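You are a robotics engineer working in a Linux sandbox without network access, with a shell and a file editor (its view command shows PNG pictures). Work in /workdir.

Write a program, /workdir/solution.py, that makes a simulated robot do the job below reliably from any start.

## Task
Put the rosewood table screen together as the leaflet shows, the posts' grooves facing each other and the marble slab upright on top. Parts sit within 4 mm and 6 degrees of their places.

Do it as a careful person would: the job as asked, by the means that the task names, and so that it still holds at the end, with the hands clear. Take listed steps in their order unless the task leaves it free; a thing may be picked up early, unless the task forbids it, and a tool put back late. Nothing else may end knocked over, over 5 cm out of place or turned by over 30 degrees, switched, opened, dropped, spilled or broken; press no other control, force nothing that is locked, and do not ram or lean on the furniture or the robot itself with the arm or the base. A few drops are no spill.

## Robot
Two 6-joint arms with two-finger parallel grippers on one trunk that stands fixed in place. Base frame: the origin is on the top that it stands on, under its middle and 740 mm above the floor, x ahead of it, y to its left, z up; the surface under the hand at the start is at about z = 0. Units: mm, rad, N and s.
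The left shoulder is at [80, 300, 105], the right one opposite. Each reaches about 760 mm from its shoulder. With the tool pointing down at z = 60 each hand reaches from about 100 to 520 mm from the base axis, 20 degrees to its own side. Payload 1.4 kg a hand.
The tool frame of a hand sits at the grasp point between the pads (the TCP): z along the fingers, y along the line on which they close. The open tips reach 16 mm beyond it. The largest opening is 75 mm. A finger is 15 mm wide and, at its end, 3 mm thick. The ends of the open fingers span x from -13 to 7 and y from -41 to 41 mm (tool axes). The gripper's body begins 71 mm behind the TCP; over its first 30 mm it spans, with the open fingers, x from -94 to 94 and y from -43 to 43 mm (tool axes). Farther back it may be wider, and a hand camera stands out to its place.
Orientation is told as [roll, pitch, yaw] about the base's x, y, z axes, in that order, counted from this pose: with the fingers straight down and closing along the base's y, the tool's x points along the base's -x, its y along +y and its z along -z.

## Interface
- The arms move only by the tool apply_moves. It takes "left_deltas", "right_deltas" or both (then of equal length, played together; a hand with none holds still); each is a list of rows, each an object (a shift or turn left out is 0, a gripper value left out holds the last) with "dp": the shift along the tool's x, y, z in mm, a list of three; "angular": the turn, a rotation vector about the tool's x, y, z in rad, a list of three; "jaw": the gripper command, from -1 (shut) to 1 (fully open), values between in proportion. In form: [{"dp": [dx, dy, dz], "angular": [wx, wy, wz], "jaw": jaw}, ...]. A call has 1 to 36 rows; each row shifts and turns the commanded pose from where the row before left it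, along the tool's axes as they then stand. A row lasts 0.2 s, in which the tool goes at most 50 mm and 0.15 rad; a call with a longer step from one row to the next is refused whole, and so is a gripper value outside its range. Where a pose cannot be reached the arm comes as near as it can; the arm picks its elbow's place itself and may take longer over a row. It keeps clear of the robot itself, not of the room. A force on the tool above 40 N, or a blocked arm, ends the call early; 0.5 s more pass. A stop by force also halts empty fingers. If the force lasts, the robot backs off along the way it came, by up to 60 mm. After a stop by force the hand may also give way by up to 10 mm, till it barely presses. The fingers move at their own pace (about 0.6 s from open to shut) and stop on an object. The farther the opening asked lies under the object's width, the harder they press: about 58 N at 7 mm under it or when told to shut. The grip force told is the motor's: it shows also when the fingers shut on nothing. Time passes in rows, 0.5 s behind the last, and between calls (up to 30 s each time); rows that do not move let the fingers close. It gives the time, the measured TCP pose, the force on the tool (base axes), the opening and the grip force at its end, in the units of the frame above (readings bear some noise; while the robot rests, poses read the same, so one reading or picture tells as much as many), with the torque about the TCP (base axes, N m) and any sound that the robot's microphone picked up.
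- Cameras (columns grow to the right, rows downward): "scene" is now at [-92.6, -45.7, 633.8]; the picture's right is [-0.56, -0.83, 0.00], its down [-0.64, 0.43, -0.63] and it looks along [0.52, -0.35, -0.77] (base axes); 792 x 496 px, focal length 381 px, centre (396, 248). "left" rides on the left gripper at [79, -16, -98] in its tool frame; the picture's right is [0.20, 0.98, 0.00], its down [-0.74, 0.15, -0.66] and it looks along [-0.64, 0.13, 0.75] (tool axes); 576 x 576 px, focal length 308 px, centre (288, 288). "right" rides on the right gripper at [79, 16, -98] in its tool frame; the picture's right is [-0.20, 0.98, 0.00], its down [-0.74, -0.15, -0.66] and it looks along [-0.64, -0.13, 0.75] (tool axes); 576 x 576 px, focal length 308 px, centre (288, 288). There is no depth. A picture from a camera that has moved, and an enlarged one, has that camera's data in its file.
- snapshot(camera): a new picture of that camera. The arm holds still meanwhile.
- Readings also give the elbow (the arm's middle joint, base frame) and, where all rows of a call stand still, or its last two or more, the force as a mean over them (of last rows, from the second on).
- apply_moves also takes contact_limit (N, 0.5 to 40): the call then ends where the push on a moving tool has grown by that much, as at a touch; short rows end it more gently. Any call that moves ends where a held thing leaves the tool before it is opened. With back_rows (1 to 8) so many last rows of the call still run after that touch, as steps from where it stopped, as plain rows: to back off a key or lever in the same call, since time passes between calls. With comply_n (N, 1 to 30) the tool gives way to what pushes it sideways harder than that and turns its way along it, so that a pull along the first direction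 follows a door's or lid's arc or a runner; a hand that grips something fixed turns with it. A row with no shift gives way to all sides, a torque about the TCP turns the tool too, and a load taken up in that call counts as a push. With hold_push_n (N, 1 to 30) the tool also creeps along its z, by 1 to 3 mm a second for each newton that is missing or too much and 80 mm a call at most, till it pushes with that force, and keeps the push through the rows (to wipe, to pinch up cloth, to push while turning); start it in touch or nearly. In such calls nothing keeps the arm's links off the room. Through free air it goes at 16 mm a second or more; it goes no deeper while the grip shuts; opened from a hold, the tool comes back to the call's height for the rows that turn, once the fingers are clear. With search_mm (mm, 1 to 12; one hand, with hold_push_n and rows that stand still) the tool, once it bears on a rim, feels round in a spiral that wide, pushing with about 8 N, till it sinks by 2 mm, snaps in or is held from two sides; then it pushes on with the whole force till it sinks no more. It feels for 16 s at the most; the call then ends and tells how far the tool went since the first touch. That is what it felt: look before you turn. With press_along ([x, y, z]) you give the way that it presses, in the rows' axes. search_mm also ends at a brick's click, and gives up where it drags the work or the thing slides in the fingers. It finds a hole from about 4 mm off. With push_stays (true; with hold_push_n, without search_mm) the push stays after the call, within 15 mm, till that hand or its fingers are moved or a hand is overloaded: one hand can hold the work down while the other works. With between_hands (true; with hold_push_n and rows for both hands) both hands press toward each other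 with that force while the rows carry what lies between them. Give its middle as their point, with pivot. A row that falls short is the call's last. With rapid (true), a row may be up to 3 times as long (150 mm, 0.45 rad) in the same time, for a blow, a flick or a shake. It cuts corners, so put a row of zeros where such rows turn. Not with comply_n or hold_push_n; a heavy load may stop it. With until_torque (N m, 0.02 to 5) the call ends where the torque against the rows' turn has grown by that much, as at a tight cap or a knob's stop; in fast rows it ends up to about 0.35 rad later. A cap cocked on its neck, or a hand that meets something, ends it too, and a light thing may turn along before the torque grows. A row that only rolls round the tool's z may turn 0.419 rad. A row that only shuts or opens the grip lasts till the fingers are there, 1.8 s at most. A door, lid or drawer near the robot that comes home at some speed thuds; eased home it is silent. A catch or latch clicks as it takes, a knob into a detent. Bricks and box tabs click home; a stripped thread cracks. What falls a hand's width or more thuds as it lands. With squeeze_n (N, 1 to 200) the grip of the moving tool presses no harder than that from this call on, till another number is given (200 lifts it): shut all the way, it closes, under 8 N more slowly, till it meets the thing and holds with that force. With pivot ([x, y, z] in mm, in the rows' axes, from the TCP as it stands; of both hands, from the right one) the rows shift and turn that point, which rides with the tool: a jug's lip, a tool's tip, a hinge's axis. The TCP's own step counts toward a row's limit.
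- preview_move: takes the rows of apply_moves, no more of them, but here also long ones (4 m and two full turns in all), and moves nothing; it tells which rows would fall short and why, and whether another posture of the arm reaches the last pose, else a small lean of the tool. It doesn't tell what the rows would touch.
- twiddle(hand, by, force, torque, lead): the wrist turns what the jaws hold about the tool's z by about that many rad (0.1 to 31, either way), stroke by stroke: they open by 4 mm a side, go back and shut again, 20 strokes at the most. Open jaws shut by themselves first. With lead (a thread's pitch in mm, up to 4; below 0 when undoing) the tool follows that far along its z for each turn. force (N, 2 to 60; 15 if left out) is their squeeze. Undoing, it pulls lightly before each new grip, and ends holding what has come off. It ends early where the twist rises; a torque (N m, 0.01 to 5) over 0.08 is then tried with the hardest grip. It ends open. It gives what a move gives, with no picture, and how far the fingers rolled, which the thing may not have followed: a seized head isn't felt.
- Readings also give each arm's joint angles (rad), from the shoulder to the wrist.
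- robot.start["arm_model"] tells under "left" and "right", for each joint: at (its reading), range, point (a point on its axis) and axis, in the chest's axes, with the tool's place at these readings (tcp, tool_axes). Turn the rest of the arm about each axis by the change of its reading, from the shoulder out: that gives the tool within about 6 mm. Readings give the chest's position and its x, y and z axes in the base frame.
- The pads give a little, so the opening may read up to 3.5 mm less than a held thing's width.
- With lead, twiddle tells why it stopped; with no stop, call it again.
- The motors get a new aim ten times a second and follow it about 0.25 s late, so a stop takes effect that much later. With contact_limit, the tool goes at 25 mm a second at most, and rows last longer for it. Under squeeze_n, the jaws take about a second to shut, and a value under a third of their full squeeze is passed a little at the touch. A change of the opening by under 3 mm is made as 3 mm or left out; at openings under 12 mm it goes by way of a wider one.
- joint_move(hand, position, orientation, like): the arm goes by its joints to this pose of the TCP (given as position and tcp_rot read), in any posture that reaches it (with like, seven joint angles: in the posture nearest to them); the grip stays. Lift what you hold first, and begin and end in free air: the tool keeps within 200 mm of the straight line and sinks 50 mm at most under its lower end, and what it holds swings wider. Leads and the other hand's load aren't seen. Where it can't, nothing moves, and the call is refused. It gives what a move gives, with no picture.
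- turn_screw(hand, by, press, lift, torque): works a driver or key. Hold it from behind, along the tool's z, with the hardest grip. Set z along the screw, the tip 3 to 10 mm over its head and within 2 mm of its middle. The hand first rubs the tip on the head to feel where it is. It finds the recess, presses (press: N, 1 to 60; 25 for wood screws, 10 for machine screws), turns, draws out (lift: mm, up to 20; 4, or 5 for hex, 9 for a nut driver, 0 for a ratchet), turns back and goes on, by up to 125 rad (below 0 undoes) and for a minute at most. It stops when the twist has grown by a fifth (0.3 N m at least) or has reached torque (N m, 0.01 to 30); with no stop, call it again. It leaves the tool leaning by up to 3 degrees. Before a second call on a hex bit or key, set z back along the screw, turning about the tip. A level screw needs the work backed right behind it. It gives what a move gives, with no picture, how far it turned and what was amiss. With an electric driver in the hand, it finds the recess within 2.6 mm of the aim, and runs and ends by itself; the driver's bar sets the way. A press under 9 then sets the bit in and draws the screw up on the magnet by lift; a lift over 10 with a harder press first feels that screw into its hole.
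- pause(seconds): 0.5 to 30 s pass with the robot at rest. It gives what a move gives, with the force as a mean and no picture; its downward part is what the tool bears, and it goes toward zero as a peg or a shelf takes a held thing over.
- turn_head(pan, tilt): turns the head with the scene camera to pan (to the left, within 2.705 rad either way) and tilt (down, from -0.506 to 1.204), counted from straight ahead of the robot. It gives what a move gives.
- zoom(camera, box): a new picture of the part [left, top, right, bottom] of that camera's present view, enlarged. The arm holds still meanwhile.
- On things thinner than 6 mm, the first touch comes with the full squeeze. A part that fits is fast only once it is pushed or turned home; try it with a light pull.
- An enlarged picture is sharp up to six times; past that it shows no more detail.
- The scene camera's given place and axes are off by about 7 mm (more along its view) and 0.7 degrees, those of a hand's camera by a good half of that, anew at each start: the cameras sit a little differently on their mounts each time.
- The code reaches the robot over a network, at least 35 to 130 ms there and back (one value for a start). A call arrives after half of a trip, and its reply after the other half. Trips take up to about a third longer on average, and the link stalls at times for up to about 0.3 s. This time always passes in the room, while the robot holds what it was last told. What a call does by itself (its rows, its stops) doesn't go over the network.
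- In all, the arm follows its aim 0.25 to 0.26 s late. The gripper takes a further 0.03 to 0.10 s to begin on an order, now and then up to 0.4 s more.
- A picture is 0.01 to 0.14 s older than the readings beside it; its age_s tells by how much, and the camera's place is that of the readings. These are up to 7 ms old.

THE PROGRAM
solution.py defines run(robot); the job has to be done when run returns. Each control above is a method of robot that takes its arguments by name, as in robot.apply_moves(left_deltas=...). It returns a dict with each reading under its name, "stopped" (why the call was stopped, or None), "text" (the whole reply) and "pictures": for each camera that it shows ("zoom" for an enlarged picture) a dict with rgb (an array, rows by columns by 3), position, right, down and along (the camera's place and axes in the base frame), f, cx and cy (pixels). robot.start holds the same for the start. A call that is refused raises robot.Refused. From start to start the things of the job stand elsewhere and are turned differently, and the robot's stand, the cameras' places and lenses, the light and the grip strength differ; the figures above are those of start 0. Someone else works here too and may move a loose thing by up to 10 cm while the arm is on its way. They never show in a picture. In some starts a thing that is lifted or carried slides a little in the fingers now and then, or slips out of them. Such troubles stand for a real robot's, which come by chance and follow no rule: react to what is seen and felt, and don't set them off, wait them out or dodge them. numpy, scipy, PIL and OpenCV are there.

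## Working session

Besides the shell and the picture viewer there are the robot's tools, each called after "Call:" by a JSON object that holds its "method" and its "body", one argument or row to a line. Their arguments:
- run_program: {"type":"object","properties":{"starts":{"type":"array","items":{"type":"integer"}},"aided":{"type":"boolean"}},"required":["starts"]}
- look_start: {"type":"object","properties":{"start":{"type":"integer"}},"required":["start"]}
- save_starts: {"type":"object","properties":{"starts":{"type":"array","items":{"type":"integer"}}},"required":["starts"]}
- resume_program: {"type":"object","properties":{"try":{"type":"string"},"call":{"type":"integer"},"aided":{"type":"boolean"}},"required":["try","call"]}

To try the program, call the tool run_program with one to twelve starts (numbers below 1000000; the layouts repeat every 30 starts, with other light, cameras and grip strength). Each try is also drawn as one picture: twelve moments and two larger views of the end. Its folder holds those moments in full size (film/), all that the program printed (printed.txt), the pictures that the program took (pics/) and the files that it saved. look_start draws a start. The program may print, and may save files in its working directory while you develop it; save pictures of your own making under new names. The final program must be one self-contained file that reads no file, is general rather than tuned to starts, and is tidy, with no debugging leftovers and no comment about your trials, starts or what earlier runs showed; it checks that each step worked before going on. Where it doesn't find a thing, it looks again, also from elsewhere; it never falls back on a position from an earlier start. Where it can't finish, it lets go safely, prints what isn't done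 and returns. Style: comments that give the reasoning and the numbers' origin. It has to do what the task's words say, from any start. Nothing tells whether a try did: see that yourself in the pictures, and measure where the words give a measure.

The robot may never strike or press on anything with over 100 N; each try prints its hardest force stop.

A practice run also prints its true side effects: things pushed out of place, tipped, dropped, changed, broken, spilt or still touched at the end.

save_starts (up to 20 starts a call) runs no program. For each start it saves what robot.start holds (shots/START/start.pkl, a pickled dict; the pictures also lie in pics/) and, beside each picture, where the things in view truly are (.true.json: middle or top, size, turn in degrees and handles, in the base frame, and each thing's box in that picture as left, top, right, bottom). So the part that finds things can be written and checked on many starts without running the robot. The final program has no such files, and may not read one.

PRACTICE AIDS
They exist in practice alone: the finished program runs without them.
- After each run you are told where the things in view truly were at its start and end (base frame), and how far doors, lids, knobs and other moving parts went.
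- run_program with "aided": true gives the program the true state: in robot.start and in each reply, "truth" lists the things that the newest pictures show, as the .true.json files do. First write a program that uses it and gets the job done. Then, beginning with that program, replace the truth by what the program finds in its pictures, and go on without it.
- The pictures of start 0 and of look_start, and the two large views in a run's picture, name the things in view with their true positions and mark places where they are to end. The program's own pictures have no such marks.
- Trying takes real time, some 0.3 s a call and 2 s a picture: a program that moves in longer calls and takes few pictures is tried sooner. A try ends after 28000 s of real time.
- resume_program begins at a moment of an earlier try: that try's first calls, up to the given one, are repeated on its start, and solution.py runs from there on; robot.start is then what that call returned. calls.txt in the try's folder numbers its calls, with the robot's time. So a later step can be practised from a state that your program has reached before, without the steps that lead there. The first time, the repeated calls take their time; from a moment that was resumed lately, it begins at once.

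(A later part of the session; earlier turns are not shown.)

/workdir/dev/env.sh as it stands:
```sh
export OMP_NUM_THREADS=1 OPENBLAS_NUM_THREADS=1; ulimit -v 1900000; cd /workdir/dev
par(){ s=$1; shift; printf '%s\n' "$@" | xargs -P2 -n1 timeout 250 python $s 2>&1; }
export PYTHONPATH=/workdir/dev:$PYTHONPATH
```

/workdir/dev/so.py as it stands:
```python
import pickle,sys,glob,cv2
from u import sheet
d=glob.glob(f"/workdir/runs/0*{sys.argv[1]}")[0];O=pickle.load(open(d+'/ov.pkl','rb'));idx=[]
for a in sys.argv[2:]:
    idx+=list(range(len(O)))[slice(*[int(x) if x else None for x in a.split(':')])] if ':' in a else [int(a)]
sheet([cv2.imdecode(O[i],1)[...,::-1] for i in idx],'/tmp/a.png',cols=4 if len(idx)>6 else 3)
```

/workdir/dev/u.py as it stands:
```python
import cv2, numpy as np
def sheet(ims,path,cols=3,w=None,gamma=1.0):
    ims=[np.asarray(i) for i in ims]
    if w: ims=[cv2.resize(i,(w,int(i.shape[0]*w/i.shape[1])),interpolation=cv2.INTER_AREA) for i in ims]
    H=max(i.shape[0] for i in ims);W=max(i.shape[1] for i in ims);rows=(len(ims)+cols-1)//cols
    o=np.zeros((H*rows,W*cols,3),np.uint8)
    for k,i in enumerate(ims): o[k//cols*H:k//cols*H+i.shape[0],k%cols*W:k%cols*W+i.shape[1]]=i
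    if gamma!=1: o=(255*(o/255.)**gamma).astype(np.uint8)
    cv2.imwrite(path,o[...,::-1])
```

```bash
cd /workdir; sed -n 1,196p src/j_job.py
```

```text
# ---------------------------------------------------------------------------------------------
# The job
# ---------------------------------------------------------------------------------------------

PRACTICE_VIEWS = 6
PUSH = 2.5             # N; enough to overcome the joints' friction and slide down a chamfer
TOUCH = 0.2            # N; a chamfer takes as much, which would swing the slab's far end 1.5 mm out over its post
GIVE = 1.5             # mm by which the arm then reads lower, though the part has not moved
# Where a peg that has landed on a rim is tried, and how widely it is rubbed there: (x, y, radius).
# A chamfer catches it from 1.5 mm off.
PEG_TRIES = ((0, 0, 1.6), (0, 0, 2.4), (0, 0, 3.2), (-3.5, 0, 2.4), (1.5, 3.5, 2.4), (1.5, -3.5, 2.4),
             (-2.5, 4.5, 2.4), (-2.5, -4.5, 2.4), (4.5, 0, 2.4), (-6.5, 0, 2.4))
# Rubbed on a post's top, a bar would only drag the post along, so it comes down anew: (off the post, across).
BAR_TRIES = ((1, 0), (1, 2), (1, -2), (3, 0), (3, 2.5), (3, -2.5), (5.5, 0), (2, 4.5), (2, -4.5), (8, 0))
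# A bar has under 1 mm of play lengthwise, so it goes in one end first: slanted, and moved aside.
# With this gap to the groove's floor, it may be 2 mm off either way before the shoulder lands on the
# post, or the tenon only grazes the groove's lip and pushes the post aside.
SLANT, END_GAP = 3.5 * DEG, 1.6
SPLAYED = 6.0          # mm between the posts' tops; a tenon beside its groove adds 9 or more
LEAN = spread([0.15, 0.15, 0.05], np.array([0.7, 0.7, 1.2]))    # of a post in its mortise
# Of the 4 mm and 6 degrees that the task allows, the rest is for the error of measuring.
SEATED, TRUE, SQUARE = 3.5, 2.5, 4.5 * DEG    # the slab is set true twice before less will do
MOST_STEPS, MOST_TROUBLES = 45, 12

# A place for a part: its pose in the parent's frame, how far above that it is let go, and the
# ways from there into free air for the laden hand and for the open one.
Spot = namedtuple('Spot', 'parent pose drop laden_way open_way')
# A stretch of the way down: poses of the hand, the leading point in the tool frame, how far that
# point may be left above its goal, and the (step, sways) to be tried if it is left higher; these are
# twists about the point, and with no sways the way is gone again.  The arm is braced for a `touch`.
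# A step that has helped is kept, until a stage begins `afresh`.
Stage = namedtuple('Stage', 'way point allowed tries touch afresh', defaults=[0.0, False])


class Job:
    def __init__(self, robot):
        self.robot, self.belief = robot, Belief()
        self.arms = {side: Arm(robot, self.belief, side) for side in SIDES}
        self.eyes = Eyes(robot, self.belief, self.arms)
        self.room = self.working = None
        self.practised, self.failed = set(), []
        self.steps = self.stand_moves = self.truings = self.troubles = 0

    # ----- Getting about

    def space(self, side):
        return self.room.space(side, bodies_of(self.belief.scene()))

    def skin(self, side):
        """The hand as it is now, with what it holds."""
        held = [apply(self.belief.local[name], shape_of(name).skin) for name in self.belief.family(side)[1:]]
        return np.vstack([hand_skin(side, round(self.arms[side].opening())), *held])

    def go(self, side, q):
        for _ in range(3):
            if self.arms[side].travel(self.space(side), q, self.skin(side), (ROOMY, 12.0, 6.0)):
                return
            self.arms[side].rear()
        raise Trouble(f'the {side} arm finds no free way')

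    def use(self, side):
        """Only one arm is out at a time."""
        if self.working not in (None, side):
            self.go(self.working, self.room.parked[self.working])
        self.working = side

    def wake(self):
        """Draw both arms in, out of the head camera's way."""
        parked, reach = {}, []
        for side, arm in self.arms.items():
            start = arm.joints()
            parked[side] = np.r_[start[0], PARKED[1:]]
            reach += [apply(pose, body.corners) for q in (start, parked[side])
                      for body, pose in NOMINAL[side].bodies(q, WIDEST)]
            # Up first: the hand may start right behind the slab.
            arm.swing([start - [0, 0.3, 0, 0, 0, 0], parked[side]])
            self.eyes.mount(side)
        self.room = Room(self.belief, parked, np.vstack(reach))

    def withdraw(self):
        """From wherever the working arm is: set down what it holds, back out and draw it in."""
        if self.working is None:
            return
        side, belief = self.working, self.belief
        arm = self.arms[side]
        for name in belief.family(side)[1:]:
            if arm.opening() > 3.0:
                self.set_down(arm)
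            self.eyes.forget(name)
        belief.load[side] = NO_LOAD
        if arm.squeezing:
            arm.set_opening(min(arm.opening() + 12, WIDEST))
        self.back_out(arm)
        self.use(None)

    def set_down(self, arm):
        """Lower the hand until it or its load meets something: straight down, or else by the shoulder."""
        space, skin, drops = self.space(arm.side), self.skin(arm.side), np.arange(0, 400, 2.0)
        plumb = space.arm.joints(shift(z=-drops) @ arm.pose(), planning=False)
        for way in (plumb, arm.joints() + np.outer(drops / 400, [0, 1, 0, 0, 0, 0])):
            way = way[np.logical_and.accumulate(slack(way) > 0)]
            free = space.clear(apply(space.arm.tool(way), skin), 0.5)
            if not free.all():
                return arm.follow(way[:free.argmin() + 1:2])

    def back_out(self, arm):
        space, skin = self.space(arm.side), self.skin(arm.side)
        for _ in range(4):
            if space.clear(apply(arm.pose(), skin), ROOMY):
                return
            way = space.way_out(arm.pose(), skin)
            if way is not None:
                return arm.line(along(way, arm.pose()), 5.0)
            arm.rear()

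    # ----- Finding things

    def take_stock(self):
        """Check what is known and find what is missing: with the head's camera, then with a hand's."""
        self.eyes.review()
        self.eyes.survey()
        if 'stand' in self.belief.parent or 'holder' in self.belief.parent:
            self.room.widen(self.belief.scene())
            self.look_round()
        if lacking := self.eyes.lacking():
            if self.troubles % 2:
                self.eyes.forget_loose_parts()
            raise Trouble(f"not found: {', '.join(lacking)}")
        if 'panel' in self.eyes.on_table():
            self.eyes.ground_panel()
        self.room.widen(self.belief.scene())
        self.use(None)
        for side, arm in self.arms.items():
            if (q := self.room.farther_out(side)) is not self.room.parked[side]:
                self.room.parked[side] = q
                arm.swing([q])
        if self.top_bar():
            self.inspect()

    def look_round(self):
        """Look into the head camera's blind spots, beginning where a thing was last, or near the others."""
        table = np.mgrid[0:600:30, -630:631:30, 5:6].reshape(3, -1).T.astype(float)
        table = table[inside(self.room.limits, table)]
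        known = self.belief.pose('stand' if 'stand' in self.belief.parent else 'holder')[:3, 3]
        worth = 0.1 + self.eyes.hidden(table)
        for looks in range(7):
            if not self.eyes.lacking():
                return
            last = self.eyes.last_seen.get(kind_of(self.eyes.lacking()[0]))
            middle, reach = (known, 200) if last is None or looks > 2 else (last, 70)
            near, options = np.exp(-np.linalg.norm(table - middle, axis=1) / reach), []
            for side in SIDES:
                q = self.free_postures(side)
                options.append((side, q, self.eyes.in_sight(side, q, table) @ (near * worth)))
            if side := self.peek(options):
                worth[self.eyes.in_sight(side, self.arms[side].joints()[None], table)[0]] *= 0.25

    def free_postures(self, side):
        """Random postures with the hand pointing down and so clear that the arm's errors do not matter."""
        random, space, found = np.random.default_rng(self.troubles), self.space(side), []
        for _ in range(15):
            q = random.uniform(JOINT_LOW + 0.2, JOINT_HIGH - 0.2, (10000, 6))
            tools = NOMINAL[side].tool(q)
            q = q[(tools[:, 2, 2] < -0.4) & (np.abs(tools[:, 2, 3] - 180) < 80)
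                  & (np.abs(NOMINAL[side].joints(tools) - q).max(1) < 1e-6)]
            found.append(q[space.fits(q, hand_skin(side, WIDEST)[::9], 45.0)])
        return np.vstack(found)

    def peek(self, options):
        """Look from the best posture that can be got to, of (side, postures, merits); tells the side."""
        for side, postures, merits in sorted(options, key=lambda option: -option[2].max(initial=-np.inf)):
            self.use(side)
            space, skin = self.space(side), hand_skin(side, WIDEST)
            if any(self.arms[side].travel(space, q, skin, (35.0, ROOMY)) for q in postures[np.argsort(-merits)[:20]]):
                self.eyes.glance(side)
                return side
        return None

    def practise(self, side):
        """Look at the stand or the holder from very different postures, to learn the arm's errors."""
        q = self.free_postures(side)
        marks = np.array([self.belief.pose(name)[:3, 3] + 20 * UP for name in ('stand', 'holder')])
        q = q[self.eyes.in_sight(side, q, marks).any(1)]
        chosen = [WORKING_POSTURE]
        for _ in range(min(PRACTICE_VIEWS, len(q))):
            chosen.append(q[np.min([np.linalg.norm(q - other, axis=1) for other in chosen], 0).argmax()])
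        del chosen[0]
        while chosen:
            here = self.arms[side].joints()
            nearest = chosen.pop(np.argmin([np.linalg.norm(here - other) for other in chosen]))
            self.peek([(side, q, -np.linalg.norm(q - nearest, axis=1))])
        if min(self.eyes.vagueness(node_of(side), name) for name in PLACES) > 2 * VAGUE:
            raise Trouble(f'the {side} camera recognises neither the stand nor the holder')
        self.practised.add(side)

    def must_see(self, side, names, extras=()):
```

```bash
cd /workdir; sed -n 236,404p src/j_job.py; echo ......; sed -n 510,760p src/j_job.py
```

```text
            arm.line(hand())
            if np.linalg.norm(arm.miss(hand())) > 6.0:
                raise Trouble(f'the hand does not get to the {name}')
        arm.set_opening(0.0)
        if not holds(arm, grasp):
            if belief.parent[name] is None and arm.opening() < 3.0:
                self.eyes.refute(name)
            raise Trouble(f'the grip on the {name} is {arm.opening():.0f} mm wide')
        belief.hand_over(name, side, grasp.pose)

    def lift(self, move, spot):
        """Take the held part straight up out of the spot, and on into free air."""
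        name, side = move[:2]
        arm, belief = self.arms[side], self.belief
        belief.load[side] = WEIGHTS[kind_of(name)], belief.local[name][:3] @ [*shape_of(name).centre, 1]
        entry = entry_of(name, belief.pose(spot.parent) @ spot.pose, spot.parent == 'stand')
        start, way = arm.pose(), belief.pose(name)[:3, Z] if spot.parent == 'holder' else UP    # it may lean there
        lifted = shift(*way * (max(entry[2, 3] - belief.pose(name)[2, 3], 0) + 3)) @ start
        arm.line([start, lifted])
        if spot.parent == 'stand' and any(self.eyes.has_risen(camera, 'stand') for camera in (side, 'scene')):
            arm.line(start)
            self.let_go(move, spot)
            raise Trouble(f'the {name} sticks in the stand')
        arm.line(along(spot.laden_way, lifted), 8.0)
        self.must_see(side, [name])

    def rub(self, arm, hand, point, hop, sways):
        """Rub a part that has stopped short, with a light push straight down.

        The `sways` are three twists about the point, in the base's axes; the first two go round
        in an ellipse.  Friction would hold the part back, so it gets to a new place by a `hop`.
        """
        here = shift(z=-arm.miss(hand, point)[2]) @ hand
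        if hop:
            arm.line([shift(z=6) @ arm.pose(), shift(z=6) @ here, here])
        angles = np.linspace(0, 3 * np.pi, 16)
        ease = np.minimum(1, np.minimum(angles, angles[::-1]) / 1.5)
        motions = (ease * [np.cos(angles), np.sin(angles), np.sin(angles * 5 / 3)]).T @ sways
        arm.line([about(here[:3] @ [*point, 1], motion) @ here for motion in motions], CREEP, PUSH, point)
        # The soft wrist makes the push, which is weak and askew unless the joints before it keep their place.
        if abs(arm.miss(here, point)[2]) < 2:
            arm.learn(here, 0.7 * (np.arange(6) < 3))

    def lower(self, arm, stages):
        """Creep down through the stages, until the part stops short and no try helps."""
        aside = np.eye(4)
        for way, point, allowed, tries, touch, afresh in stages:
            first = aside = np.eye(4) if afresh else aside
            arm.line(aside @ way, CREEP, touch, point)
            tries, least, give = list(tries), -arm.miss(aside @ way[-1], point)[2], 0.0
            while (short := give - arm.miss(aside @ way[-1], point)[2]) > allowed:
                if short < least - 2:    # it has begun to sink
                    least = short
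                    arm.line(aside @ way[-1])
                elif tries:
                    step, sways = tries.pop(0)
                    aside = about(way[-1][:3] @ [*point, 1], step) @ first
                    if sways is None:
                        arm.line(aside @ way, CREEP, touch, point)
                    else:
                        give = GIVE
                        self.rub(arm, aside @ way[-1], point, step.any(), sways)
                else:
                    return

    def way_down(self, name, spot):
        """The hand's pose over a spot and the stages from there, as things are now believed to be."""
        belief, depth = self.belief, depth_of(name, spot)
        goal, held = belief.pose(spot.parent) @ spot.pose, belief.local[name]
        hand = goal @ inverse(held)
        foot = apply(inverse(hand), np.r_[goal[:2, 3], apply(goal, shape_of(name).corners)[:, 2].min()][None])[0]
        if spot.parent is None:
            if kind_of(name) == 'bracket':
                # Its weight is near the straight edge.  Let go with a lean of 6 degrees that way it
                # falls, but so it does on the rebound from a lean of 1 degree the other way.
                hand = goal @ turn(Y, 2 * DEG) @ inverse(held)
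            return shift(z=HOVER) @ hand, descent(hand, foot, 0.0)
        lengthwise, across, _, roll, pitch, yaw = np.kron(np.eye(2), goal[:3, :3].T)    # twists in the part's axes
        if spot.parent == 'holder' or name not in BARS:
            tries = [(x * lengthwise + y * across, radius * np.diag([1, 1, 0, 0, 0, 1.3 * DEG])[[0, 1, 5]])
                     for x, y, radius in PEG_TRIES]
            mouth = Stage([shift(z=depth - 5.5) @ hand], foot, 3.0, tries)
            return shift(z=depth + HOVER) @ hand, [mouth, *descent(hand, foot, depth - 5.5, tries[:3])]
        # The posts may lean a little, so the bar is lined up with the mouths of their grooves.
        ends = apply(inverse(spot.pose), self.post_tops())[:, :2]
        span = ends[0] - ends[1]
        mouths = goal @ shift(*ends.mean(0), depth) @ turn(Z, np.arctan(span[1] / span[0]))
        near = np.sign(inverse(held)[0, 0])    # the end on the camera's side goes first
        aside, rise = END_GAP + TENON_X - abs(span[0]) / 2, TENON_X * SLANT
        over, first, home, second = (
            mouths @ shift(near * x, 0, z) @ turn(Y, near * SLANT) @ inverse(held) for x, z in (
                (-aside, rise + HOVER), (-aside, rise - 5), (max(aside, 0), rise - 5), (max(aside, 0), -rise - 5)))
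        # The second end moves across only by turning about the first.  The slab is held by its top,
        # and turns a little between the pads at each landing; soon a new look serves better than a try.
        tries = BAR_TRIES[:4 if name == 'slab' else None]
        stages = [Stage(way, held[:3] @ [end * TENON_X, 0, 0, 1], 2.8,
                        [(y * sideways - x * end * lengthwise, None) for x, y in tries], TOUCH)
                  for way, end, sideways in (([over, first], near, across),
                                             ([home, second], -near, across - near * yaw / (2 * TENON_X)))]
        # In the grooves it can only bind, like a drawer; then it is rocked.
        rocks = [(np.zeros(6), size * np.array([across, pitch * DEG, roll * DEG / 2])) for size in (2.0, 3.0, 4.0)]
        # An end that has missed its groove just pushes the post aside; swung across, it snaps in.
        swings = np.interp(np.arange(33), [0, 6, 18, 28, 32], [0, 3.5, -3.5, 1.5, 0]) / TENON_X
        swung = mouths @ shift(z=np.linspace(-9, -18, 33)) @ turn(Z, swings)
        stages.append(Stage(swung @ inverse(held), foot, 5.0, rocks))
        down = descent(shift(z=spot.drop) @ hand, foot, depth - 18 - spot.drop, rocks)
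        return over, [*stages, down[0]._replace(afresh=True), *down[1:]]

    def posts(self):
        return [name for name in self.belief.family('stand') if kind_of(name) == 'post']

    def top_bar(self):
        """The bar that was put in last, in a list; an empty list if there is none."""
        return [name for name in BARS if self.belief.parent.get(name) == 'stand'][-1:]

    def post_tops(self):
        """The floors of the grooves at their mouths, in the stand's frame."""
        return np.array([self.belief.local[post][:3] @ [POST_X - GROOVE_X, 0, POST_LENGTH, 1] for post in self.posts()])

    def splayed(self):
        return np.abs(self.post_tops()[:, X]).sum() > 2 * GROOVE_X + SPLAYED

    def unsettle(self, bars=()):
        """Whatever has touched the posts may have tipped or righted them, and shifted the bars."""
        for seat, name in self.progress()[0].items():
            if name in self.posts():
                self.belief.put(name, 'stand', SEATS[seat], LEAN)
            elif name in bars:
                pose = min(SEATS[seat] @ BOTH_WAYS, key=lambda pose: gap(pose, self.belief.local[name])[1])
                self.belief.put(name, 'stand', pose, self.eyes.freedoms(name)[0])

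    def broadside(self, space):
        """Free postures from which a hand's camera sees the frame from its broad side, and their merits."""
        side = space.arm.side
        half, aside, down, roll = np.mgrid[0:181:180, -70:71:10, 20:61:10, 0:360:15].reshape(4, -1) * DEG
        far = np.array([[230], [280], [330]])
        # The frame is to fill the upper half of the picture, over the fingers.
        cameras = (self.belief.pose('stand') @ shift(z=95) @ turn(Z, half + aside) @ turn(X, -90 * DEG - down)
                   @ turn(Z, roll) @ shift(z=-far) @ turn(X, -18 * DEG))
        q = space.arm.joints(cameras @ inverse(self.eyes.mounts[side])).reshape(-1, 6)
        good = space.fits(q, hand_skin(side, WIDEST)[::9], 35.0) & (slack(q) > 0.1)
        return side, q[good], (np.cos(aside) * np.cos(down) - np.abs(far - 290) / 1000).ravel()[good]

    def overhead(self, side, point):
        """Free postures from which a hand's camera sees a point; best steeply and from 200 mm."""
        q = self.free_postures(side)
        q = q[self.eyes.in_sight(side, q, point[None])[:, 0]]
        rays = (self.belief.linkage(side).tool(q) @ self.eyes.mounts[side])[:, :3, 3] - point
        return side, q, unit(rays)[:, Z] - np.abs(np.linalg.norm(rays, axis=1) - 200) / 300

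    def prove_groove(self, name):
        """Find which way a standing post faces; with a hand's camera too, if the head's leaves doubt."""
        self.use(None)
        scores = self.eyes.notches('scene', name)
        if np.diff(np.sort(scores))[-1] < 0.3:
            top = self.belief.pose(name)[:3, 3] + POST_LENGTH * UP
            if side := self.peek([self.overhead(side, top) for side in sorted(self.practised)]):
                scores += self.eyes.notches(side, name)
        self.belief.relabel(name, turn(Z, (scores + [0.1, 0, 0, 0]).argmax() * 90 * DEG))
        self.eyes.unproven.remove(name)

    def inspect(self):
        """Measure the posts and the top bar with a hand's camera too: the head may see them only end on."""
        names = [*self.posts(), *self.top_bar()]
        self.unsettle(names)
        if side := self.peek([self.broadside(self.space(side)) for side in sorted(self.practised)]):
            self.eyes.look(side, ['stand', *names])
        self.use(None)
        self.eyes.look('scene', ['stand', *names])
......

    def drag(self, move, target):
        """Slide the stand with its parts to the target."""
        arm, belief = self.arms[move.side], self.belief
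        start = belief.pose('stand')
        way = np.concatenate([start[None], straight(start, target.pose, 20, 0.1)]) @ inverse(belief.local['stand'])
        try:
            arm.line(np.concatenate([shift(z=1) @ way, way[-1:]]), 6.0)
        finally:
            pose = belief.pose('stand')
            pose = shift(*pose[:2, 3]) @ turn(Z, np.arctan2(pose[1, 0], pose[0, 0]))
            belief.put('stand', None, pose, on_table('stand', pose, 4, 3))
        self.let_go(move, target._replace(pose=pose))

    # ----- The whole

    def progress(self):
        """Which part stands in which seat, and which of these seats are done."""
        standing, filled, parts = {}, set(), self.belief.family('stand')[1:]
        for name in parts:
            pose, kind = self.belief.local[name], kind_of(name)
            seat = min((seat for seat in SEATS if kind_of(seat) == kind), key=lambda seat: gap(SEATS[seat], pose)[0])
            standing[seat] = name
            middle, near = shift(*shape_of(name).centre), TRUE if kind == 'slab' and self.truings < 2 else SEATED
            home = any(np.less(gap(SEATS[seat] @ symmetry @ middle, pose @ middle), (near, SQUARE)).all()
                       for symmetry in SYMMETRIES[kind])
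            # A panel or rail that stands a little high is pressed down by the next bar.
            if name in self.top_bar():
                home = (home or name != 'slab' and pose[2, 3] < SEATS[seat][2, 3] + 12) and not self.splayed()
            elif kind != 'bracket' and self.top_bar():
                home = True    # the top bar cannot be home without them being so
            if home:
                filled.add(seat)
        return standing, filled

    def undone(self):
        return [seat for seat in SEATS if seat not in self.progress()[1]]

    def step(self):
        """Plan the next move from what is believed now and make it; tells the seat that it was for."""
        for name in sorted(self.eyes.unproven.intersection(self.posts())):
            self.prove_groove(name)
        belief, (standing, filled) = self.belief, self.progress()
        self.steps += 1
        move = Planner(self.room, belief.scene(), standing, filled, self.failed).next_move(self.stand_moves < 4)
        if move is None:
            self.eyes.forget_loose_parts()
            self.failed.clear()
            raise Trouble('no way is found to go on')
        self.use(move.side)
        if move.side not in self.practised:
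            return self.practise(move.side)
        origin, parent = belief.parent[move.name], 'stand' if move.seat else None
        source = Spot(origin, inverse(belief.pose(origin)) @ move.hand @ inverse(move.grasp.pose), 0, *move.ways[1::-1])
        target = Spot(parent, inverse(belief.pose(parent)) @ move.goal, move.drop, *move.ways[2:])
        self.stand_moves += move.name == 'stand'
        # A grasp that has led to trouble costs more, as do those like it; after twice, others get their turn.
        self.failed.append((move.name, move.side, move.grasp))
        self.grip(move, source)
        if move.name == 'stand' and standing:
            self.drag(move, target)
        elif move.name == 'slab' and origin == 'stand' and not self.splayed():
            self.true_up(move, target)
        else:
            self.carry(move, source, target)
        self.failed.pop()
        return move.seat

    def work(self):
        """Step by step; after each bar and after any trouble, draw back and see how things stand."""
        while self.troubles < MOST_TROUBLES:
            try:
                self.withdraw()
                self.take_stock()
                if not self.undone() or self.steps >= MOST_STEPS:
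                    return
                while self.undone() and not self.eyes.lacking() and self.steps < MOST_STEPS:
                    if self.step() in BARS:
                        break
            except (Trouble, self.robot.Refused) as trouble:
                self.troubles += 1
                print(f'Trouble: {trouble}.')


def along(way, pose):
    """The pose moved to each corner of a way."""
    return shift(*way.T) @ pose


def depth_of(name, spot):
    """How far a part goes into a spot."""
    return {None: 0.0, 'holder': SLOT_DEPTH, 'stand': TRAVEL.get(kind_of(name))}[spot.parent]


def descent(hand, point, height, tries=()):
    """Stages from this height down to a pose of the hand, and a little beyond.

    The arm is so soft that an aim even a whole stage below a touch presses with under 10 N.
    """
    heights = np.linspace(height, -2.5, int(max(height + 2.5, 0) / 15) + 2)[1:]
    return [Stage([shift(z=z) @ hand], point, 5.0, tries) for z in heights]


def holds(arm, grasp):
    """The pads give by up to 3.5 mm."""
    return -3.5 < arm.opening() - grasp.width < 2.0


def run(robot):
    job = Job(robot)
    try:
        job.wake()
        job.work()
        job.withdraw()
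    except Trouble as trouble:
        print(f'Trouble: {trouble}.')
    print(f"Not done: {', '.join(job.undone())}." if job.undone() else 'The screen is put together.')
```

```bash
cd /workdir; wc -l src/*.py; grep -n "^class \|^def \|    def " src/g_*.py src/f_*.py src/h_*.py 2>/dev/null | head -120
```

```text
   237 src/a_geometry.py
   139 src/b_parts.py
   149 src/c_body.py
   196 src/d_belief.py
   398 src/e_vision.py
   125 src/f_grasps.py
   620 src/g_plan.py
   178 src/h_arm.py
   439 src/i_eyes.py
   626 src/j_job.py
  3107 total
src/g_plan.py:13:def grown(points, margin):
src/g_plan.py:20:def prisms_of(bodies, margin=0.0):
src/g_plan.py:26:def bodies_of(scene, without=()):
src/g_plan.py:30:def open_skin(side, grasp):
src/g_plan.py:34:def laden_skin(side, grasp, name):
src/g_plan.py:38:class Space:
src/g_plan.py:45:    def __init__(self, prisms, terraces=(), arm=None):
src/g_plan.py:52:    def relief(self, margin):
src/g_plan.py:65:    def clear(self, points, margin, table=True):
src/g_plan.py:72:    def tightness(self, side, grasp, hand):
src/g_plan.py:82:    def fits(self, q, skin, margin, table=True, arm_margin=ROOMY):
src/g_plan.py:91:    def strain(self, hands, rise, least):
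src/g_plan.py:99:    def reach(self, grasp, poses, rise, least, margin):
src/g_plan.py:108:    def way_out(self, hand, skin):
src/g_plan.py:120:    def straight_way(self, hand, skin):
src/g_plan.py:137:    def route(self, start, goal, skin, margin):
src/g_plan.py:149:        def free(i, j):
src/g_plan.py:165:def inside(outline, points):
src/g_plan.py:170:class Room:
src/g_plan.py:173:    def __init__(self, belief, parked, first_reach):
src/g_plan.py:178:    def widen(self, scene):
src/g_plan.py:196:    def farther_out(self, side):
src/g_plan.py:207:    def spots(self, step):
src/g_plan.py:214:    def space(self, side, bodies, parked=True):
src/g_plan.py:247:def entry_of(name, pose, seated):
src/g_plan.py:255:def frame_of(seats):
src/g_plan.py:260:def free_ways(*ends):
src/g_plan.py:270:def cheapest(options):
src/g_plan.py:275:class Planner:
src/g_plan.py:284:    def __init__(self, room, scene, standing, filled, failed):
src/g_plan.py:296:    def moved(self, name, goal):
src/g_plan.py:302:    def space(self, side, without=frozenset()):
src/g_plan.py:307:    def parts_for(self, seat):
src/g_plan.py:312:    def gone_by(self, seat):
src/g_plan.py:316:    def toppled(self, name):
src/g_plan.py:319:    def suits(self, name, grasp):
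src/g_plan.py:325:    def picks(self, name, gone=frozenset()):
src/g_plan.py:351:    def rest_of(self, name, as_it_lies=False):
src/g_plan.py:363:    def table_keys(self, name, as_it_lies=False):
src/g_plan.py:369:    def beginnings(self, name, gone):
src/g_plan.py:377:    def holds(self, seat, pose, present, stands, keys, least):
src/g_plan.py:391:    def endings(self, seat, present, stands, keys, least):
src/g_plan.py:412:    def ways_out(self, name, key):
src/g_plan.py:422:    def takeable(self, name, options, count):
src/g_plan.py:426:    def first_passable(self, name, options, seat, helps=bool):
src/g_plan.py:444:    def is_free(self, name, poses, margin, without=frozenset()):
src/g_plan.py:450:    def at_table(self, name, key, poses):
src/g_plan.py:454:    def lay(self, name, poses, then, helps=bool, as_it_lies=False):
src/g_plan.py:467:    def relay(self, name, worth, future, helps=bool, as_it_lies=False):
src/g_plan.py:488:    def options_for(self, seat, present):
src/g_plan.py:496:    def set_in(self, name, seat, options):
src/g_plan.py:502:    def part_move(self):
src/g_plan.py:524:    def raise_up(self, name, as_it_lies=False):
src/g_plan.py:530:    def outlook(self, stands, least):
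src/g_plan.py:543:    def better_places(self, go_on_here):
src/g_plan.py:560:    def lift_stand(self, goal):
src/g_plan.py:567:    def drag_stand(self, goal):
src/g_plan.py:590:    def toward(self, goal, in_the_way):
src/g_plan.py:601:    def next_move(self, may_move_stand):
src/f_grasps.py:11:def grasp_at(tip, azimuth, tilt, width, cost=0.0, roll=0):
src/f_grasps.py:18:def tip_height(floor, tilt):
src/f_grasps.py:22:def post_grasps():
src/f_grasps.py:45:def bracket_grasps():
src/f_grasps.py:64:def toppled_bracket_grasps():
src/f_grasps.py:78:def bar_grasps(floor, width):
src/f_grasps.py:84:def toppled_panel_grasps():
src/f_grasps.py:94:def leaning_rail_grasps():
src/f_grasps.py:101:def slab_grasps():
src/f_grasps.py:107:def stand_grasps():
src/f_grasps.py:112:def from_both_ends(grasps):
src/h_arm.py:16:class Arm:
src/h_arm.py:20:    def __init__(self, robot, belief, side):
src/h_arm.py:28:    def reading(self, reply):
src/h_arm.py:32:    def solve(self, poses):
src/h_arm.py:36:    def restart(self, reply):
src/h_arm.py:42:    def note(self, reply):
src/h_arm.py:50:    def note_joints(self, joints, opening):
src/h_arm.py:53:    def pose(self):
src/h_arm.py:56:    def joints(self):
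src/h_arm.py:59:    def opening(self):
src/h_arm.py:62:    def check(self, reply):
src/h_arm.py:70:    def play(self, rows):
src/h_arm.py:73:    def anchor(self):
src/h_arm.py:82:    def set_opening(self, opening):
src/h_arm.py:86:    def bracing(self, q, newtons, point):
src/h_arm.py:93:    def follow(self, way, push=0.0, point=(0, 0, 0)):
src/h_arm.py:109:    def joints_for(self, goal):
src/h_arm.py:118:    def line(self, goals, step=CREEP, push=0.0, point=(0, 0, 0)):
src/h_arm.py:127:    def swing(self, corners):
src/h_arm.py:134:    def rear(self):
src/h_arm.py:141:    def travel(self, space, q, skin, margins):
src/h_arm.py:150:    def miss(self, goal, point=(0, 0, 0)):
src/h_arm.py:154:    def learn(self, goal, share=1.0):
src/h_arm.py:158:    def settle(self, goal, back, tolerance, point=(0, 0, 0)):
```

```bash
cd /workdir/dev; . ./env.sh; python so.py 76_start215 328 329 334 338 2>&1 | tail -5
```

```text
(no output)
```

```bash
cd /workdir; cat src/i_eyes.py
```

```text
# ---------------------------------------------------------------------------------------------
# Looking
# ---------------------------------------------------------------------------------------------

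# Share of a model's edges that a fit finds: 0.4 to 0.85 if it is true, by the light; at most 0.33
# after a wide search in a wrong place, and under 0.2 on the bare table.
FOUND, STILL_THERE = 0.45, 0.27
LIKELY = {'leaflet': 0.15, 'post': 0.62, 'rail': 0.62}    # colour scores worth a closer look; else 0.5
VAGUE = 0.8            # degrees of doubt in a hand's camera, as are left after its first look
HEAD_TILT = 0.887      # shows the table from the robot's foot to the leaflet
# The head is read more exactly than this, but fits err anew from each of its poses.  A millimetre
# of that between two tilts would be taken for four in the mount, and show when the head next pans.
HEAD_ERROR = spread(1.5, 0.05)
MOUNT_ERROR = spread([2.5, 2.5, 5], 0.3)    # of a hand's camera: half as much as the head's
THINGS = ('holder', 'leaflet1', 'leaflet2', 'stand', 'post1', 'post2', 'rail', *SLOTS)


def node_of(camera):
    return f'{camera} camera'


def verdict(fit):
    """Whether a thing is there by this fit: True, False, or None if too little of it shows."""
    if fit is None or fit.shown < 0.12 and fit.support < 0.6:
        return None
    return True if fit.support > STILL_THERE else False if fit.shown > 0.3 else None


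class Eyes:
    def __init__(self, robot, belief, arms):
        self.robot, self.belief, self.arms = robot, belief, arms
        self.lenses = {camera: View(node_of(camera), picture) for camera, picture in robot.start['pictures'].items()}
        self.mounts = {}
        self.contents = {'holder': SLOTS}    # what stands in the things that are yet to be found
        self.fallen = set()                  # kinds of which a part may lie any way up
        self.unproven = set()                # fallen posts, whose grooves may have been out of sight
        self.last_seen = {}                  # where the thing of each kind was that has gone last
        self.mirages = np.zeros((0, 3))      # middles of things that were not there after all
        # The head's mount is off by some 7 mm and 0.7 degrees, most of it along the view.
        belief.put('head', None, camera_pose(robot.start['pictures']['scene']), HEAD_ERROR)
        belief.put(node_of('scene'), 'head', np.eye(4), spread([4, 4, 8], 0.5))

    def mount(self, side):
        """Learn where a resting hand's camera is said to sit."""
        picture = self.robot.snapshot(camera=side)['pictures'][side]
        self.mounts[side] = inverse(NOMINAL[side].tool(self.belief.joints[side])) @ camera_pose(picture)
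        self.belief.put(node_of(side), side, self.mounts[side], MOUNT_ERROR)

    def mistrust(self, side):
        """Have an arm's errors learnt anew."""
        for node, cov in ((side, TERMS_ERROR), (f'{side} base', BASE_ERROR), (node_of(side), MOUNT_ERROR)):
            self.belief.loosen(node, cov)

    def view(self, camera, window=None):
        if window is None:
            picture = self.robot.snapshot(camera=camera)['pictures'][camera]
        else:
            picture = self.robot.zoom(camera=camera, box=window)['pictures']['zoom']
        if camera in SIDES:
            joints = self.arms[camera].solve(camera_pose(picture) @ inverse(self.mounts[camera]))
            if np.isfinite(joints).all():
                self.arms[camera].note_joints(joints, self.belief.opening[camera])
        return View(node_of(camera), picture, window and self.lenses[camera].grey)

    def turn_head(self, pan, tilt=HEAD_TILT):
        self.robot.turn_head(pan=float(pan), tilt=float(tilt))
        picture = self.robot.snapshot(camera='scene')['pictures']['scene']
        self.belief.put('head', None, camera_pose(picture), HEAD_ERROR)
        return View(node_of('scene'), picture)

    def close_up(self, camera, points, margin):
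        """An enlarged view of these points of the base frame, with some mm round them."""
        lens = self.lenses[camera]
        seen = apply(inverse(self.belief.pose(lens.camera)), points)
        if camera == 'scene' and not lens.covers(seen, 25).all():
            x, y, z = points.mean(0) - self.belief.pose('head')[:3, 3]
            self.turn_head(np.arctan2(y, x), min(np.arctan2(-z, np.hypot(x, y)), 1.2))
            seen = apply(inverse(self.belief.pose(lens.camera)), points)
        pixels, border = lens.project(seen), margin * lens.focal / np.maximum(seen[:, 2:], 50)
        low, high = np.clip([(pixels - border).min(0), (pixels + border).max(0)], 0, lens.size)
        share = max(((high - low) / lens.size).max(), 1 / 5)
        if share > 0.9:
            return self.view(camera)
        low = np.clip((low + high - share * lens.size) / 2, 0, (1 - share) * lens.size)
        return self.view(camera, np.r_[low, low + share * lens.size].round().tolist())

    def corners(self, names):
        return np.vstack([apply(self.belief.pose(name), shape_of(name).corners) for name in names])

    def freedoms(self, name):
        """Covariances of how a thing may have moved, when it has: the likely way first."""
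        parent, pose = self.belief.parent[name], self.belief.local[name]
        if parent is None:
            slides, into = on_table(name, pose, 10, 6), adjoint(shift(*shape_of(name).centre))
            return [slides] + [0.5 * slides + into @ spread(5, 2.5) @ into.T] * (name == 'panel')    # it may lean
        if parent in SIDES:
            # Between the pads it slides downward, and hardly turns.  Seen edge on, it would fit
            # many a wrong pose if it were given more freedom.
            down = np.r_[unit(self.belief.pose(parent)[2, :3] * [1, 0, 1]), 0, 0, 0]
            slides = spread([0.8, 0.3, 0.8], np.array([0.5, 1.5, 0.5])) + 7 ** 2 * np.outer(down, down)
            return [adjoint(inverse(pose)) @ cov @ adjoint(inverse(pose)).T
                    for cov in (slides, spread([5, 0.3, 5], np.array([0.5, 4, 0.5])))]
        if parent == 'holder':    # its slots are wide enough to lean in
            return [spread([0.7, 0.8, 0.4], np.array([6, 1.5, 1.5])), spread([2, 2, 5], np.array([10, 4, 3]))]
        if name in BARS:    # they can push the posts aside, or bind
            return [spread([2.5, 1.2, height], np.array([1.2, 0.7, 0.7])) for height in (0.7, 15)]
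        splay = [spread(0.3, np.array([0.6, 3.0, 0.5]))] * (kind_of(name) == 'post')
        return [spread([0.6, 0.8, 3], 1.5), *splay, spread([0.6, 0.8, 6], 1.5)]

    def around(self, eye):
        """The bodies other than the camera's own housing."""
        return [(owner, body, pose) for owner, body, pose in self.belief.bodies()
                if not body.holds(apply(inverse(pose), eye[None, :3, 3]), 3.0)[0]]

    def model(self, view, name):
        """The thing with all that stands in it, and whatever may hide them in this view."""
        belief, family = self.belief, self.belief.family(name)
        members = [(shape_of(member), np.eye(4) if member == name else belief.local[member]) for member in family]
        eye = belief.pose(view.camera)
        others = [(body, inverse(eye) @ pose, 8.0 if owner in SIDES and node_of(owner) != view.camera else 1.0)
                  for owner, body, pose in self.around(eye) if owner not in family]
        return members, others

    def fit(self, view, name, slack_cov=0.0):
        members, others = self.model(view, name)
        expected = self.belief.relative(view.camera, name)[0]
        return fit_model(view, members, expected, self.belief.doubt(view.camera, name) + slack_cov, others)

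    def possible(self, view, name, fit):
        """A part cannot be lower than its slot or seat, however well some parallel edge there fits.

        A leaflet faces its reader; turned round, its model would fit the ruled lines of the print.
        """
        if kind_of(name) == 'leaflet':
            return inverse(fit.pose)[Y, 3] < 0
        parent = self.belief.parent[name]
        seats = [pose for seat, pose in PLACES.get(parent, {}).items() if kind_of(seat) == kind_of(name)]
        return not seats or (inverse(self.belief.relative(view.camera, parent)[0]) @ fit.pose - seats[0])[2, 3] > -6

    def is_pinned(self, view, name, fit):
        """The edges of a post or rail that lies would fit anywhere along it, so its ends have to show."""
        return (kind_of(name) not in ('post', 'rail') or self.belief.parent[name] is not None
                or ends_show(view, shape_of(name), fit.pose, [other[:2] for other in self.model(view, name)[1]]))

    def vagueness(self, camera, name):
        """Degrees by which a camera may be tilted against a thing: 3 for an untried arm, 0.3 for a practised one."""
        return np.sqrt(np.trace(self.belief.doubt(camera, name)[3:5, 3:5])) / DEG

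    def take_bearings(self, view, name):
        """Recognise the stand or the holder from an arm that may be 40 mm and 7 degrees off its readings.

        So wide a search often stops halfway, and is taken up from there.  A true fit then finds half
        of the edges or more; a wrong one finds up to 0.4, and would spoil all that follows.
        """
        fit, (members, others) = self.fit(view, name), self.model(view, name)
        while fit:
            again = fit_model(view, members, fit.pose, self.belief.doubt(view.camera, name) / 2, others)
            if not again or again.support < fit.support + 0.02:
                break
            fit = again
        if not fit or fit.shown < 0.15 or fit.support < STILL_THERE + 0.06 * min(self.vagueness(view.camera, name), 3):
            return None
        self.belief.observe(view.camera, name, fit.pose, fit.information)
        return True

    def recognise(self, view, name):
        """Correct the belief by this view of a thing.  True, False, or None if too little shows."""
        if name in PLACES and view.camera != node_of('scene') and self.vagueness(view.camera, name) > VAGUE:
            return self.take_bearings(view, name)
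        if name == 'slab' and node_of(self.belief.parent[name]) == view.camera:
            if slide := slide_of(view, SHAPES[name], self.belief.relative(view.camera, name)[0]):
                self.belief.local[name] = self.belief.local[name] @ shift(z=-slide)
                self.belief.loosen(name, spread([1, 0.2, 1.5], 0.3))
        freedoms = self.freedoms(name)
        self.belief.loosen(name, 0.04 ** 2 * freedoms[0])
        fit, taken = self.fit(view, name), 0.0
        # The grip tells that a held part is there.  Where it is, the head may judge only if much of it shows.
        held = self.belief.parent[name] in SIDES
        shown = 0.45 if held and view.camera == node_of('scene') else 0.12
        # Stand and holder have too many edges for a wrong fit to find a good third of them.
        least = STILL_THERE if held else 0.36 if name in PLACES else FOUND
        for freedom in freedoms:
            moved = fit and self.fit(view, name, freedom)
            if (moved and moved.shown > shown and moved.support > least and self.possible(view, name, moved)
                    and outdoes(view, moved, fit)
                    and (gap(fit.pose, moved.pose)[0] < 10 or self.is_pinned(view, name, moved))):
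                fit, taken = moved, freedom
        self.belief.loosen(name, taken)
        if verdict(fit):
            self.belief.observe(view.camera, name, fit.pose, fit.information)
        return verdict(fit)

    def view_of(self, camera, names):
        doubt = max(np.sqrt(self.belief.doubt(node_of(camera), name).diagonal()[:3].max()) for name in names)
        points = self.corners([member for name in names for member in self.belief.family(name)])
        return self.close_up(camera, points, 14 + 2.5 * doubt)

    def look(self, camera, names):
        """Look at the things in one picture; tells for each whether it was there.

        What stands in a thing that has just been missed cannot be judged.
        """
        view, seen = self.view_of(camera, names), {}
        for name in names:
            seen[name] = None if seen.get(self.belief.parent[name]) is False else self.recognise(view, name)
        return seen

    def has_risen(self, camera, name):
        """Whether a thing that should lie on the table is seen to have been pulled up."""
        view = self.close_up(camera, self.corners([name]), 40)
        down, up = self.fit(view, name), self.fit(view, name, spread([1.5, 1.5, 15], np.array([3, 3, 1])))
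        return bool(down and up and outdoes(view, up, down) and (self.belief.pose(view.camera) @ up.pose)[2, 3] > 7)

    def notches(self, camera, name):
        """How clearly, from 0 to 1, the groove's notch shows in a standing post's top, for each quarter turn.

        The groove's long edges are dark on dark, and tell much less.
        """
        view, scores = self.view_of(camera, [name]), np.zeros(4)
        for quarter in range(4):
            if fit := self.fit(view, name, self.freedoms(name)[0]):
                x, y, z = fit.edges.points.T
                notch = agreement(view, fit.pose, fit.edges)[(x > 0) & (np.abs(y) < 5) & (z > POST_LENGTH - 0.1)]
                scores[quarter] = notch.sum() / max(len(notch), 8)
            self.belief.relabel(name, turn(Z, 90 * DEG))
        return scores

    def forget(self, name):
        if self.belief.parent[name] is not None or kind_of(name) == 'bracket':
            self.fallen.add(kind_of(name))
        self.last_seen[kind_of(name)] = self.corners([name]).mean(0) * [1, 1, 0]
        self.contents[name] = {member: self.belief.local[member] for member in self.belief.family(name)[1:]}
        self.belief.drop(name)

    def refute(self, name):
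        """Forget a thing that is not where it was believed to be; what was seen there may deceive again."""
        self.mirages = np.vstack([self.mirages, apply(self.belief.pose(name), shape_of(name).centre[None])])
        self.forget(name)

    def on_table(self):
        return [name for name in self.belief.things()
                if self.belief.parent[name] is None and kind_of(name) != 'leaflet']

    def forget_loose_parts(self):
        """When the work is stuck, one of them may have been taken for another."""
        for name in self.on_table():
            if kind_of(name) in ORDER:
                self.forget(name)

    def review(self):
        """Look again at all that is known, and forget what has gone."""
        for name in self.on_table():
            view = self.view_of('scene', [name])
            if self.recognise(view, name) is False:
                self.refute(name)
                continue
            # Parts that stand in it are partly hidden: good enough to count them, not to measure them.
            for member in self.belief.family(name)[1:]:
                if verdict(self.fit(view, member)) is False and self.recognise(view, member) is False:
                    self.forget(member)

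    def missing(self, kind=None):
        """The things to be looked for; what stands in a missing thing will be found with it."""
        elsewhere = [member for name, members in self.contents.items() if name not in self.belief.parent
                     for member in members]
        return [name for name in THINGS if kind in (None, kind_of(name))
                and name not in self.belief.parent and name not in elsewhere]

    def lacking(self):
        """A leaflet is only an obstacle, and one that the head cannot see is out of the way."""
        return [name for name in self.missing() if kind_of(name) != 'leaflet']

    def suppose(self, name, parent, pose):
        self.belief.put(name, parent, pose, spread(0.1, 0.1))
        self.belief.loosen(name, self.freedoms(name)[-1])
        for member, place in self.contents.get(name, {}).items():
            self.belief.put(member, name, place, spread([0.7, 0.7, 0.3], 0.8))

    def credit(self, view, name, fit):
        """How strongly edges and colours speak for a fit; 0 if they leave doubt."""
        members, others = self.model(view, name)
        others = [(shape, fit.pose @ place) for shape, place in members[1:]] + [other[:2] for other in others]
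        # A true fit matches by 0.7 or more.  A leaflet is printed all over, so there only the edges tell.
        match = 0.85 if kind_of(name) == 'leaflet' else colour_match(view, shape_of(name), fit.pose, others)
        # Colour makes up for the faint edges of dark wood; the light parts look just like their holder.
        colour = 0.4 * (match - 0.7) * (name == 'holder' or shape_of(name).colour != 'boxwood')
        middle = apply(self.belief.pose(view.camera) @ fit.pose, shape_of(name).centre[None])
        deceived = min((np.linalg.norm(self.mirages - middle, axis=1) < 25).sum(), 3)
        if fit.support + colour < FOUND + 0.04 * deceived or match < 0.6:
            return 0.0
        # The empty slot has the panel's colour and edges like its own, but no carving.
        carving = agreement(view, fit.pose, fit.edges)[fit.edges.carved]
        if name == 'panel' and (carving.sum() < 0.35 * carving.size or not carving_shows(view, fit.pose, others)):
            return 0.0
        # Each edge that is found speaks for a model, and each that is missing against it.
        # A post that is taken end for end has nearly as many, but its match is 0.1 lower.
        return (fit.support - STILL_THERE) * fit.edges.weights.sum() + 200 * match

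    def identify(self, camera, guesses):
        """Enlarge the place of these guesses (kind, parent, pose) and take the one that fits best.

        Returns the thing's name, or None, and whether it is sure.
        """
        belief = self.belief
        points = [apply(belief.pose(parent) @ pose, SHAPES[kind].corners) for kind, parent, pose in guesses]
        view, trials = self.close_up(camera, np.vstack(points), 30), []
        for kind, parent, pose in guesses:
            for name in self.missing(kind)[:1]:
                self.suppose(name, parent, pose)
                fit = self.fit(view, name)
                if fit and fit.shown > 0.35 and self.possible(view, name, fit):
                    off = (belief.pose(view.camera) @ fit.pose - belief.pose(name))[:3] @ [*SHAPES[kind].centre, 1]
                    if credit := self.credit(view, name, fit):
                        trials.append((credit, fit, np.linalg.norm(off), name, parent, pose))
                belief.drop(name)
        if not trials:
            return None, False
        _, fit, distance, name, *place = max(trials, key=lambda trial: trial[0])
        self.suppose(name, *place)
        # A leaflet's fit can be millimetres off, which must not be put down to the camera.
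        belief.observe(view.camera, name, fit.pose, fit.information / (25 if kind_of(name) == 'leaflet' else 1))
        if kind_of(name) == 'post' and 'post' in self.fallen:
            self.unproven.add(name)
        # A fit that has come a long way may have stopped short of the truth; for a leaflet that will do.
        return name, (distance < 18 or kind_of(name) == 'leaflet') and self.is_pinned(view, name, fit)

    def try_usual_places(self, camera, kind):
        """A part that has got away may well be in a slot or seat, and look there like one that lies."""
        for parent, places in PLACES.items():
            for pose in (pose for seat, pose in places.items() if kind_of(seat) == kind):
                taken = any(gap(pose, self.belief.local[name])[0] < 10 for name in self.belief.family(parent)[1:])
                if parent in self.belief.parent and kind in self.fallen and self.missing(kind) and not taken:
                    poses = pose @ turn(Z, np.arange(4 if kind == 'post' else 1) * 90 * DEG)
                    self.identify(camera, [(kind, parent, turned) for turned in poses])
        if kind == 'panel' and kind in self.fallen and self.missing(kind):
            self.try_carving(camera)

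    def try_carving(self, camera):
        """A fallen panel may lie on the holder or lean on anything; its carving tells how."""
        view = self.close_up(camera, self.last_seen['panel'][None], 130)
        poses = [max(self.belief.pose(view.camera) @ pose @ PANEL_TURNS, key=lambda pose: pose[2, Z])
                 for pose in carved_faces(view)]
        if guesses := [('panel', None, pose) for pose in poses if -20 < pose[2] @ [*SHAPES['panel'].centre, 1] < 100]:
            self.identify(camera, guesses)

    def ground_panel(self):
        """One view leaves the height of a fallen panel in doubt, but it rests on the table or the holder."""
        belief, skin = self.belief, SHAPES['panel'].skin
        for _ in range(3):
            pose = belief.pose('panel')
            footprint = apply(inverse(belief.pose('holder')) @ pose, skin) * [1, 1, 0]
            over = SHAPES['holder'].holds(footprint + 10 * UP, -3.0)
            heights = apply(pose, skin)[:, 2] - HOLDER_TOP * over
            if abs(heights.min()) < 8:
                rate = np.r_[pose[2, :3], np.cross(skin[heights.argmin()], pose[2, :3])]
                belief.observe(None, 'panel', shift(z=-heights.min()) @ pose, np.outer(rate, rate) / 0.5 ** 2)

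    def survey(self):
        """Search the whole table with the head's camera."""
        if not self.lacking():
            return
        shots = [(self.turn_head(pan), self.belief.pose('head')) for pan in (0.35, -0.7)]
        for kind in dict.fromkeys(map(kind_of, THINGS)):
            self.try_usual_places('scene', kind)
            for view, head in shots:
                self.comb('scene', view, head @ self.belief.local[view.camera], kind)

    def glance(self, side):
        """Take in all that a hand's camera sees."""
        view = self.view(side)
        for name in self.on_table():
            self.recognise(view, name)
        for kind in dict.fromkeys(map(kind_of, self.lacking())):
            self.try_usual_places(side, kind)
            self.comb(side, view, self.belief.pose(view.camera), kind)

    def in_sight(self, side, q, points):
        """For each posture, which points the hand's camera would see well."""
        cameras = self.belief.linkage(side).tool(q) @ self.mounts[side]
        rays = points - cameras[:, None, :3, 3]
        seen, distance = rays @ cameras[:, :3, :3], np.linalg.norm(rays, axis=2)
        # The fingers cover the lower half of the picture.
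        return (self.lenses[side].covers(seen, 110) & (seen[..., 1] < 0)
                & (distance < 420) & (rays[..., 2] < -0.55 * distance))

    def hidden(self, points):
        """Which of the points the head's camera cannot see."""
        eye = self.belief.pose(node_of('scene'))[:3, 3]
        hidden = np.zeros(len(points), bool)
        for _, body, pose in self.belief.bodies():
            hidden |= body.hides(apply(inverse(pose), eye[None])[0], apply(inverse(pose), points), 5.0)
            hidden &= ~body.holds(apply(inverse(pose), points), 5.0)
        return hidden

    def comb(self, camera, view, eye, kind):
        """Try the likeliest places for a missing kind of thing in one view."""
        if not self.missing(kind):
            return
        covered = silhouettes(view, eye, [piece[1:] for piece in self.around(eye)], 1)
        found = [place for rest in self.rests(kind) for place in search(view, eye, covered, kind, rest)]
        found = [(score, pose, apply(pose, SHAPES[kind].centre[None])) for score, pose in found
                 if score > LIKELY.get(kind, 0.5)]
        tried = []
        # A thing that has fallen or been moved is seldom over 100 mm from where it was.
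        for _, pose, centre in sorted(found, key=lambda place: max(
                np.linalg.norm(place[2] - self.last_seen.get(kind, place[2])) - 100, 0) / 300 - place[0]):
            if not self.missing(kind) or len(tried) > 2:
                break
            taken = any(shape_of(name).holds(apply(inverse(at), centre), 12.0)[0]
                        for name, at in self.belief.scene().items())
            if not taken and all(np.linalg.norm(centre - other) > 15 for other in tried):
                tried.append(centre)
                self.make_sure(camera, kind, pose)

    def make_sure(self, camera, kind, pose):
        """Identify what lies at a likely place; if that leaves doubt, once more from where the fit ended."""
        for _ in range(2):
            name, sure = self.identify(camera, self.look_alikes(kind, pose))
            if sure or name is None:
                return
            kind, pose = kind_of(name), self.belief.pose(name)
            self.belief.drop(name)

    def rests(self, kind):
        return RESTS.get(kind, [])[:None if kind in self.fallen else 1]

    def look_alikes(self, kind, pose):
        """Guesses that show much the same patch of colour."""
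        centre = shift(*(pose @ [*SHAPES[kind].centre, 1])[:2])
        if kind in ('holder', 'stand'):
            return [(kind, None, centre @ end @ inverse(centre) @ pose) for end in BOTH_WAYS]
        if kind not in ('post', 'rail'):
            return [(kind, None, pose)]
        length = pose[:3, Z if kind == 'post' else X]
        lying = centre @ turn(Z, np.arctan2(length[1], length[0]))
        return [('rail', None, lying)] + [('post', None, lying @ end @ rest)
                                          for rest in self.rests('post') for end in BOTH_WAYS]
```

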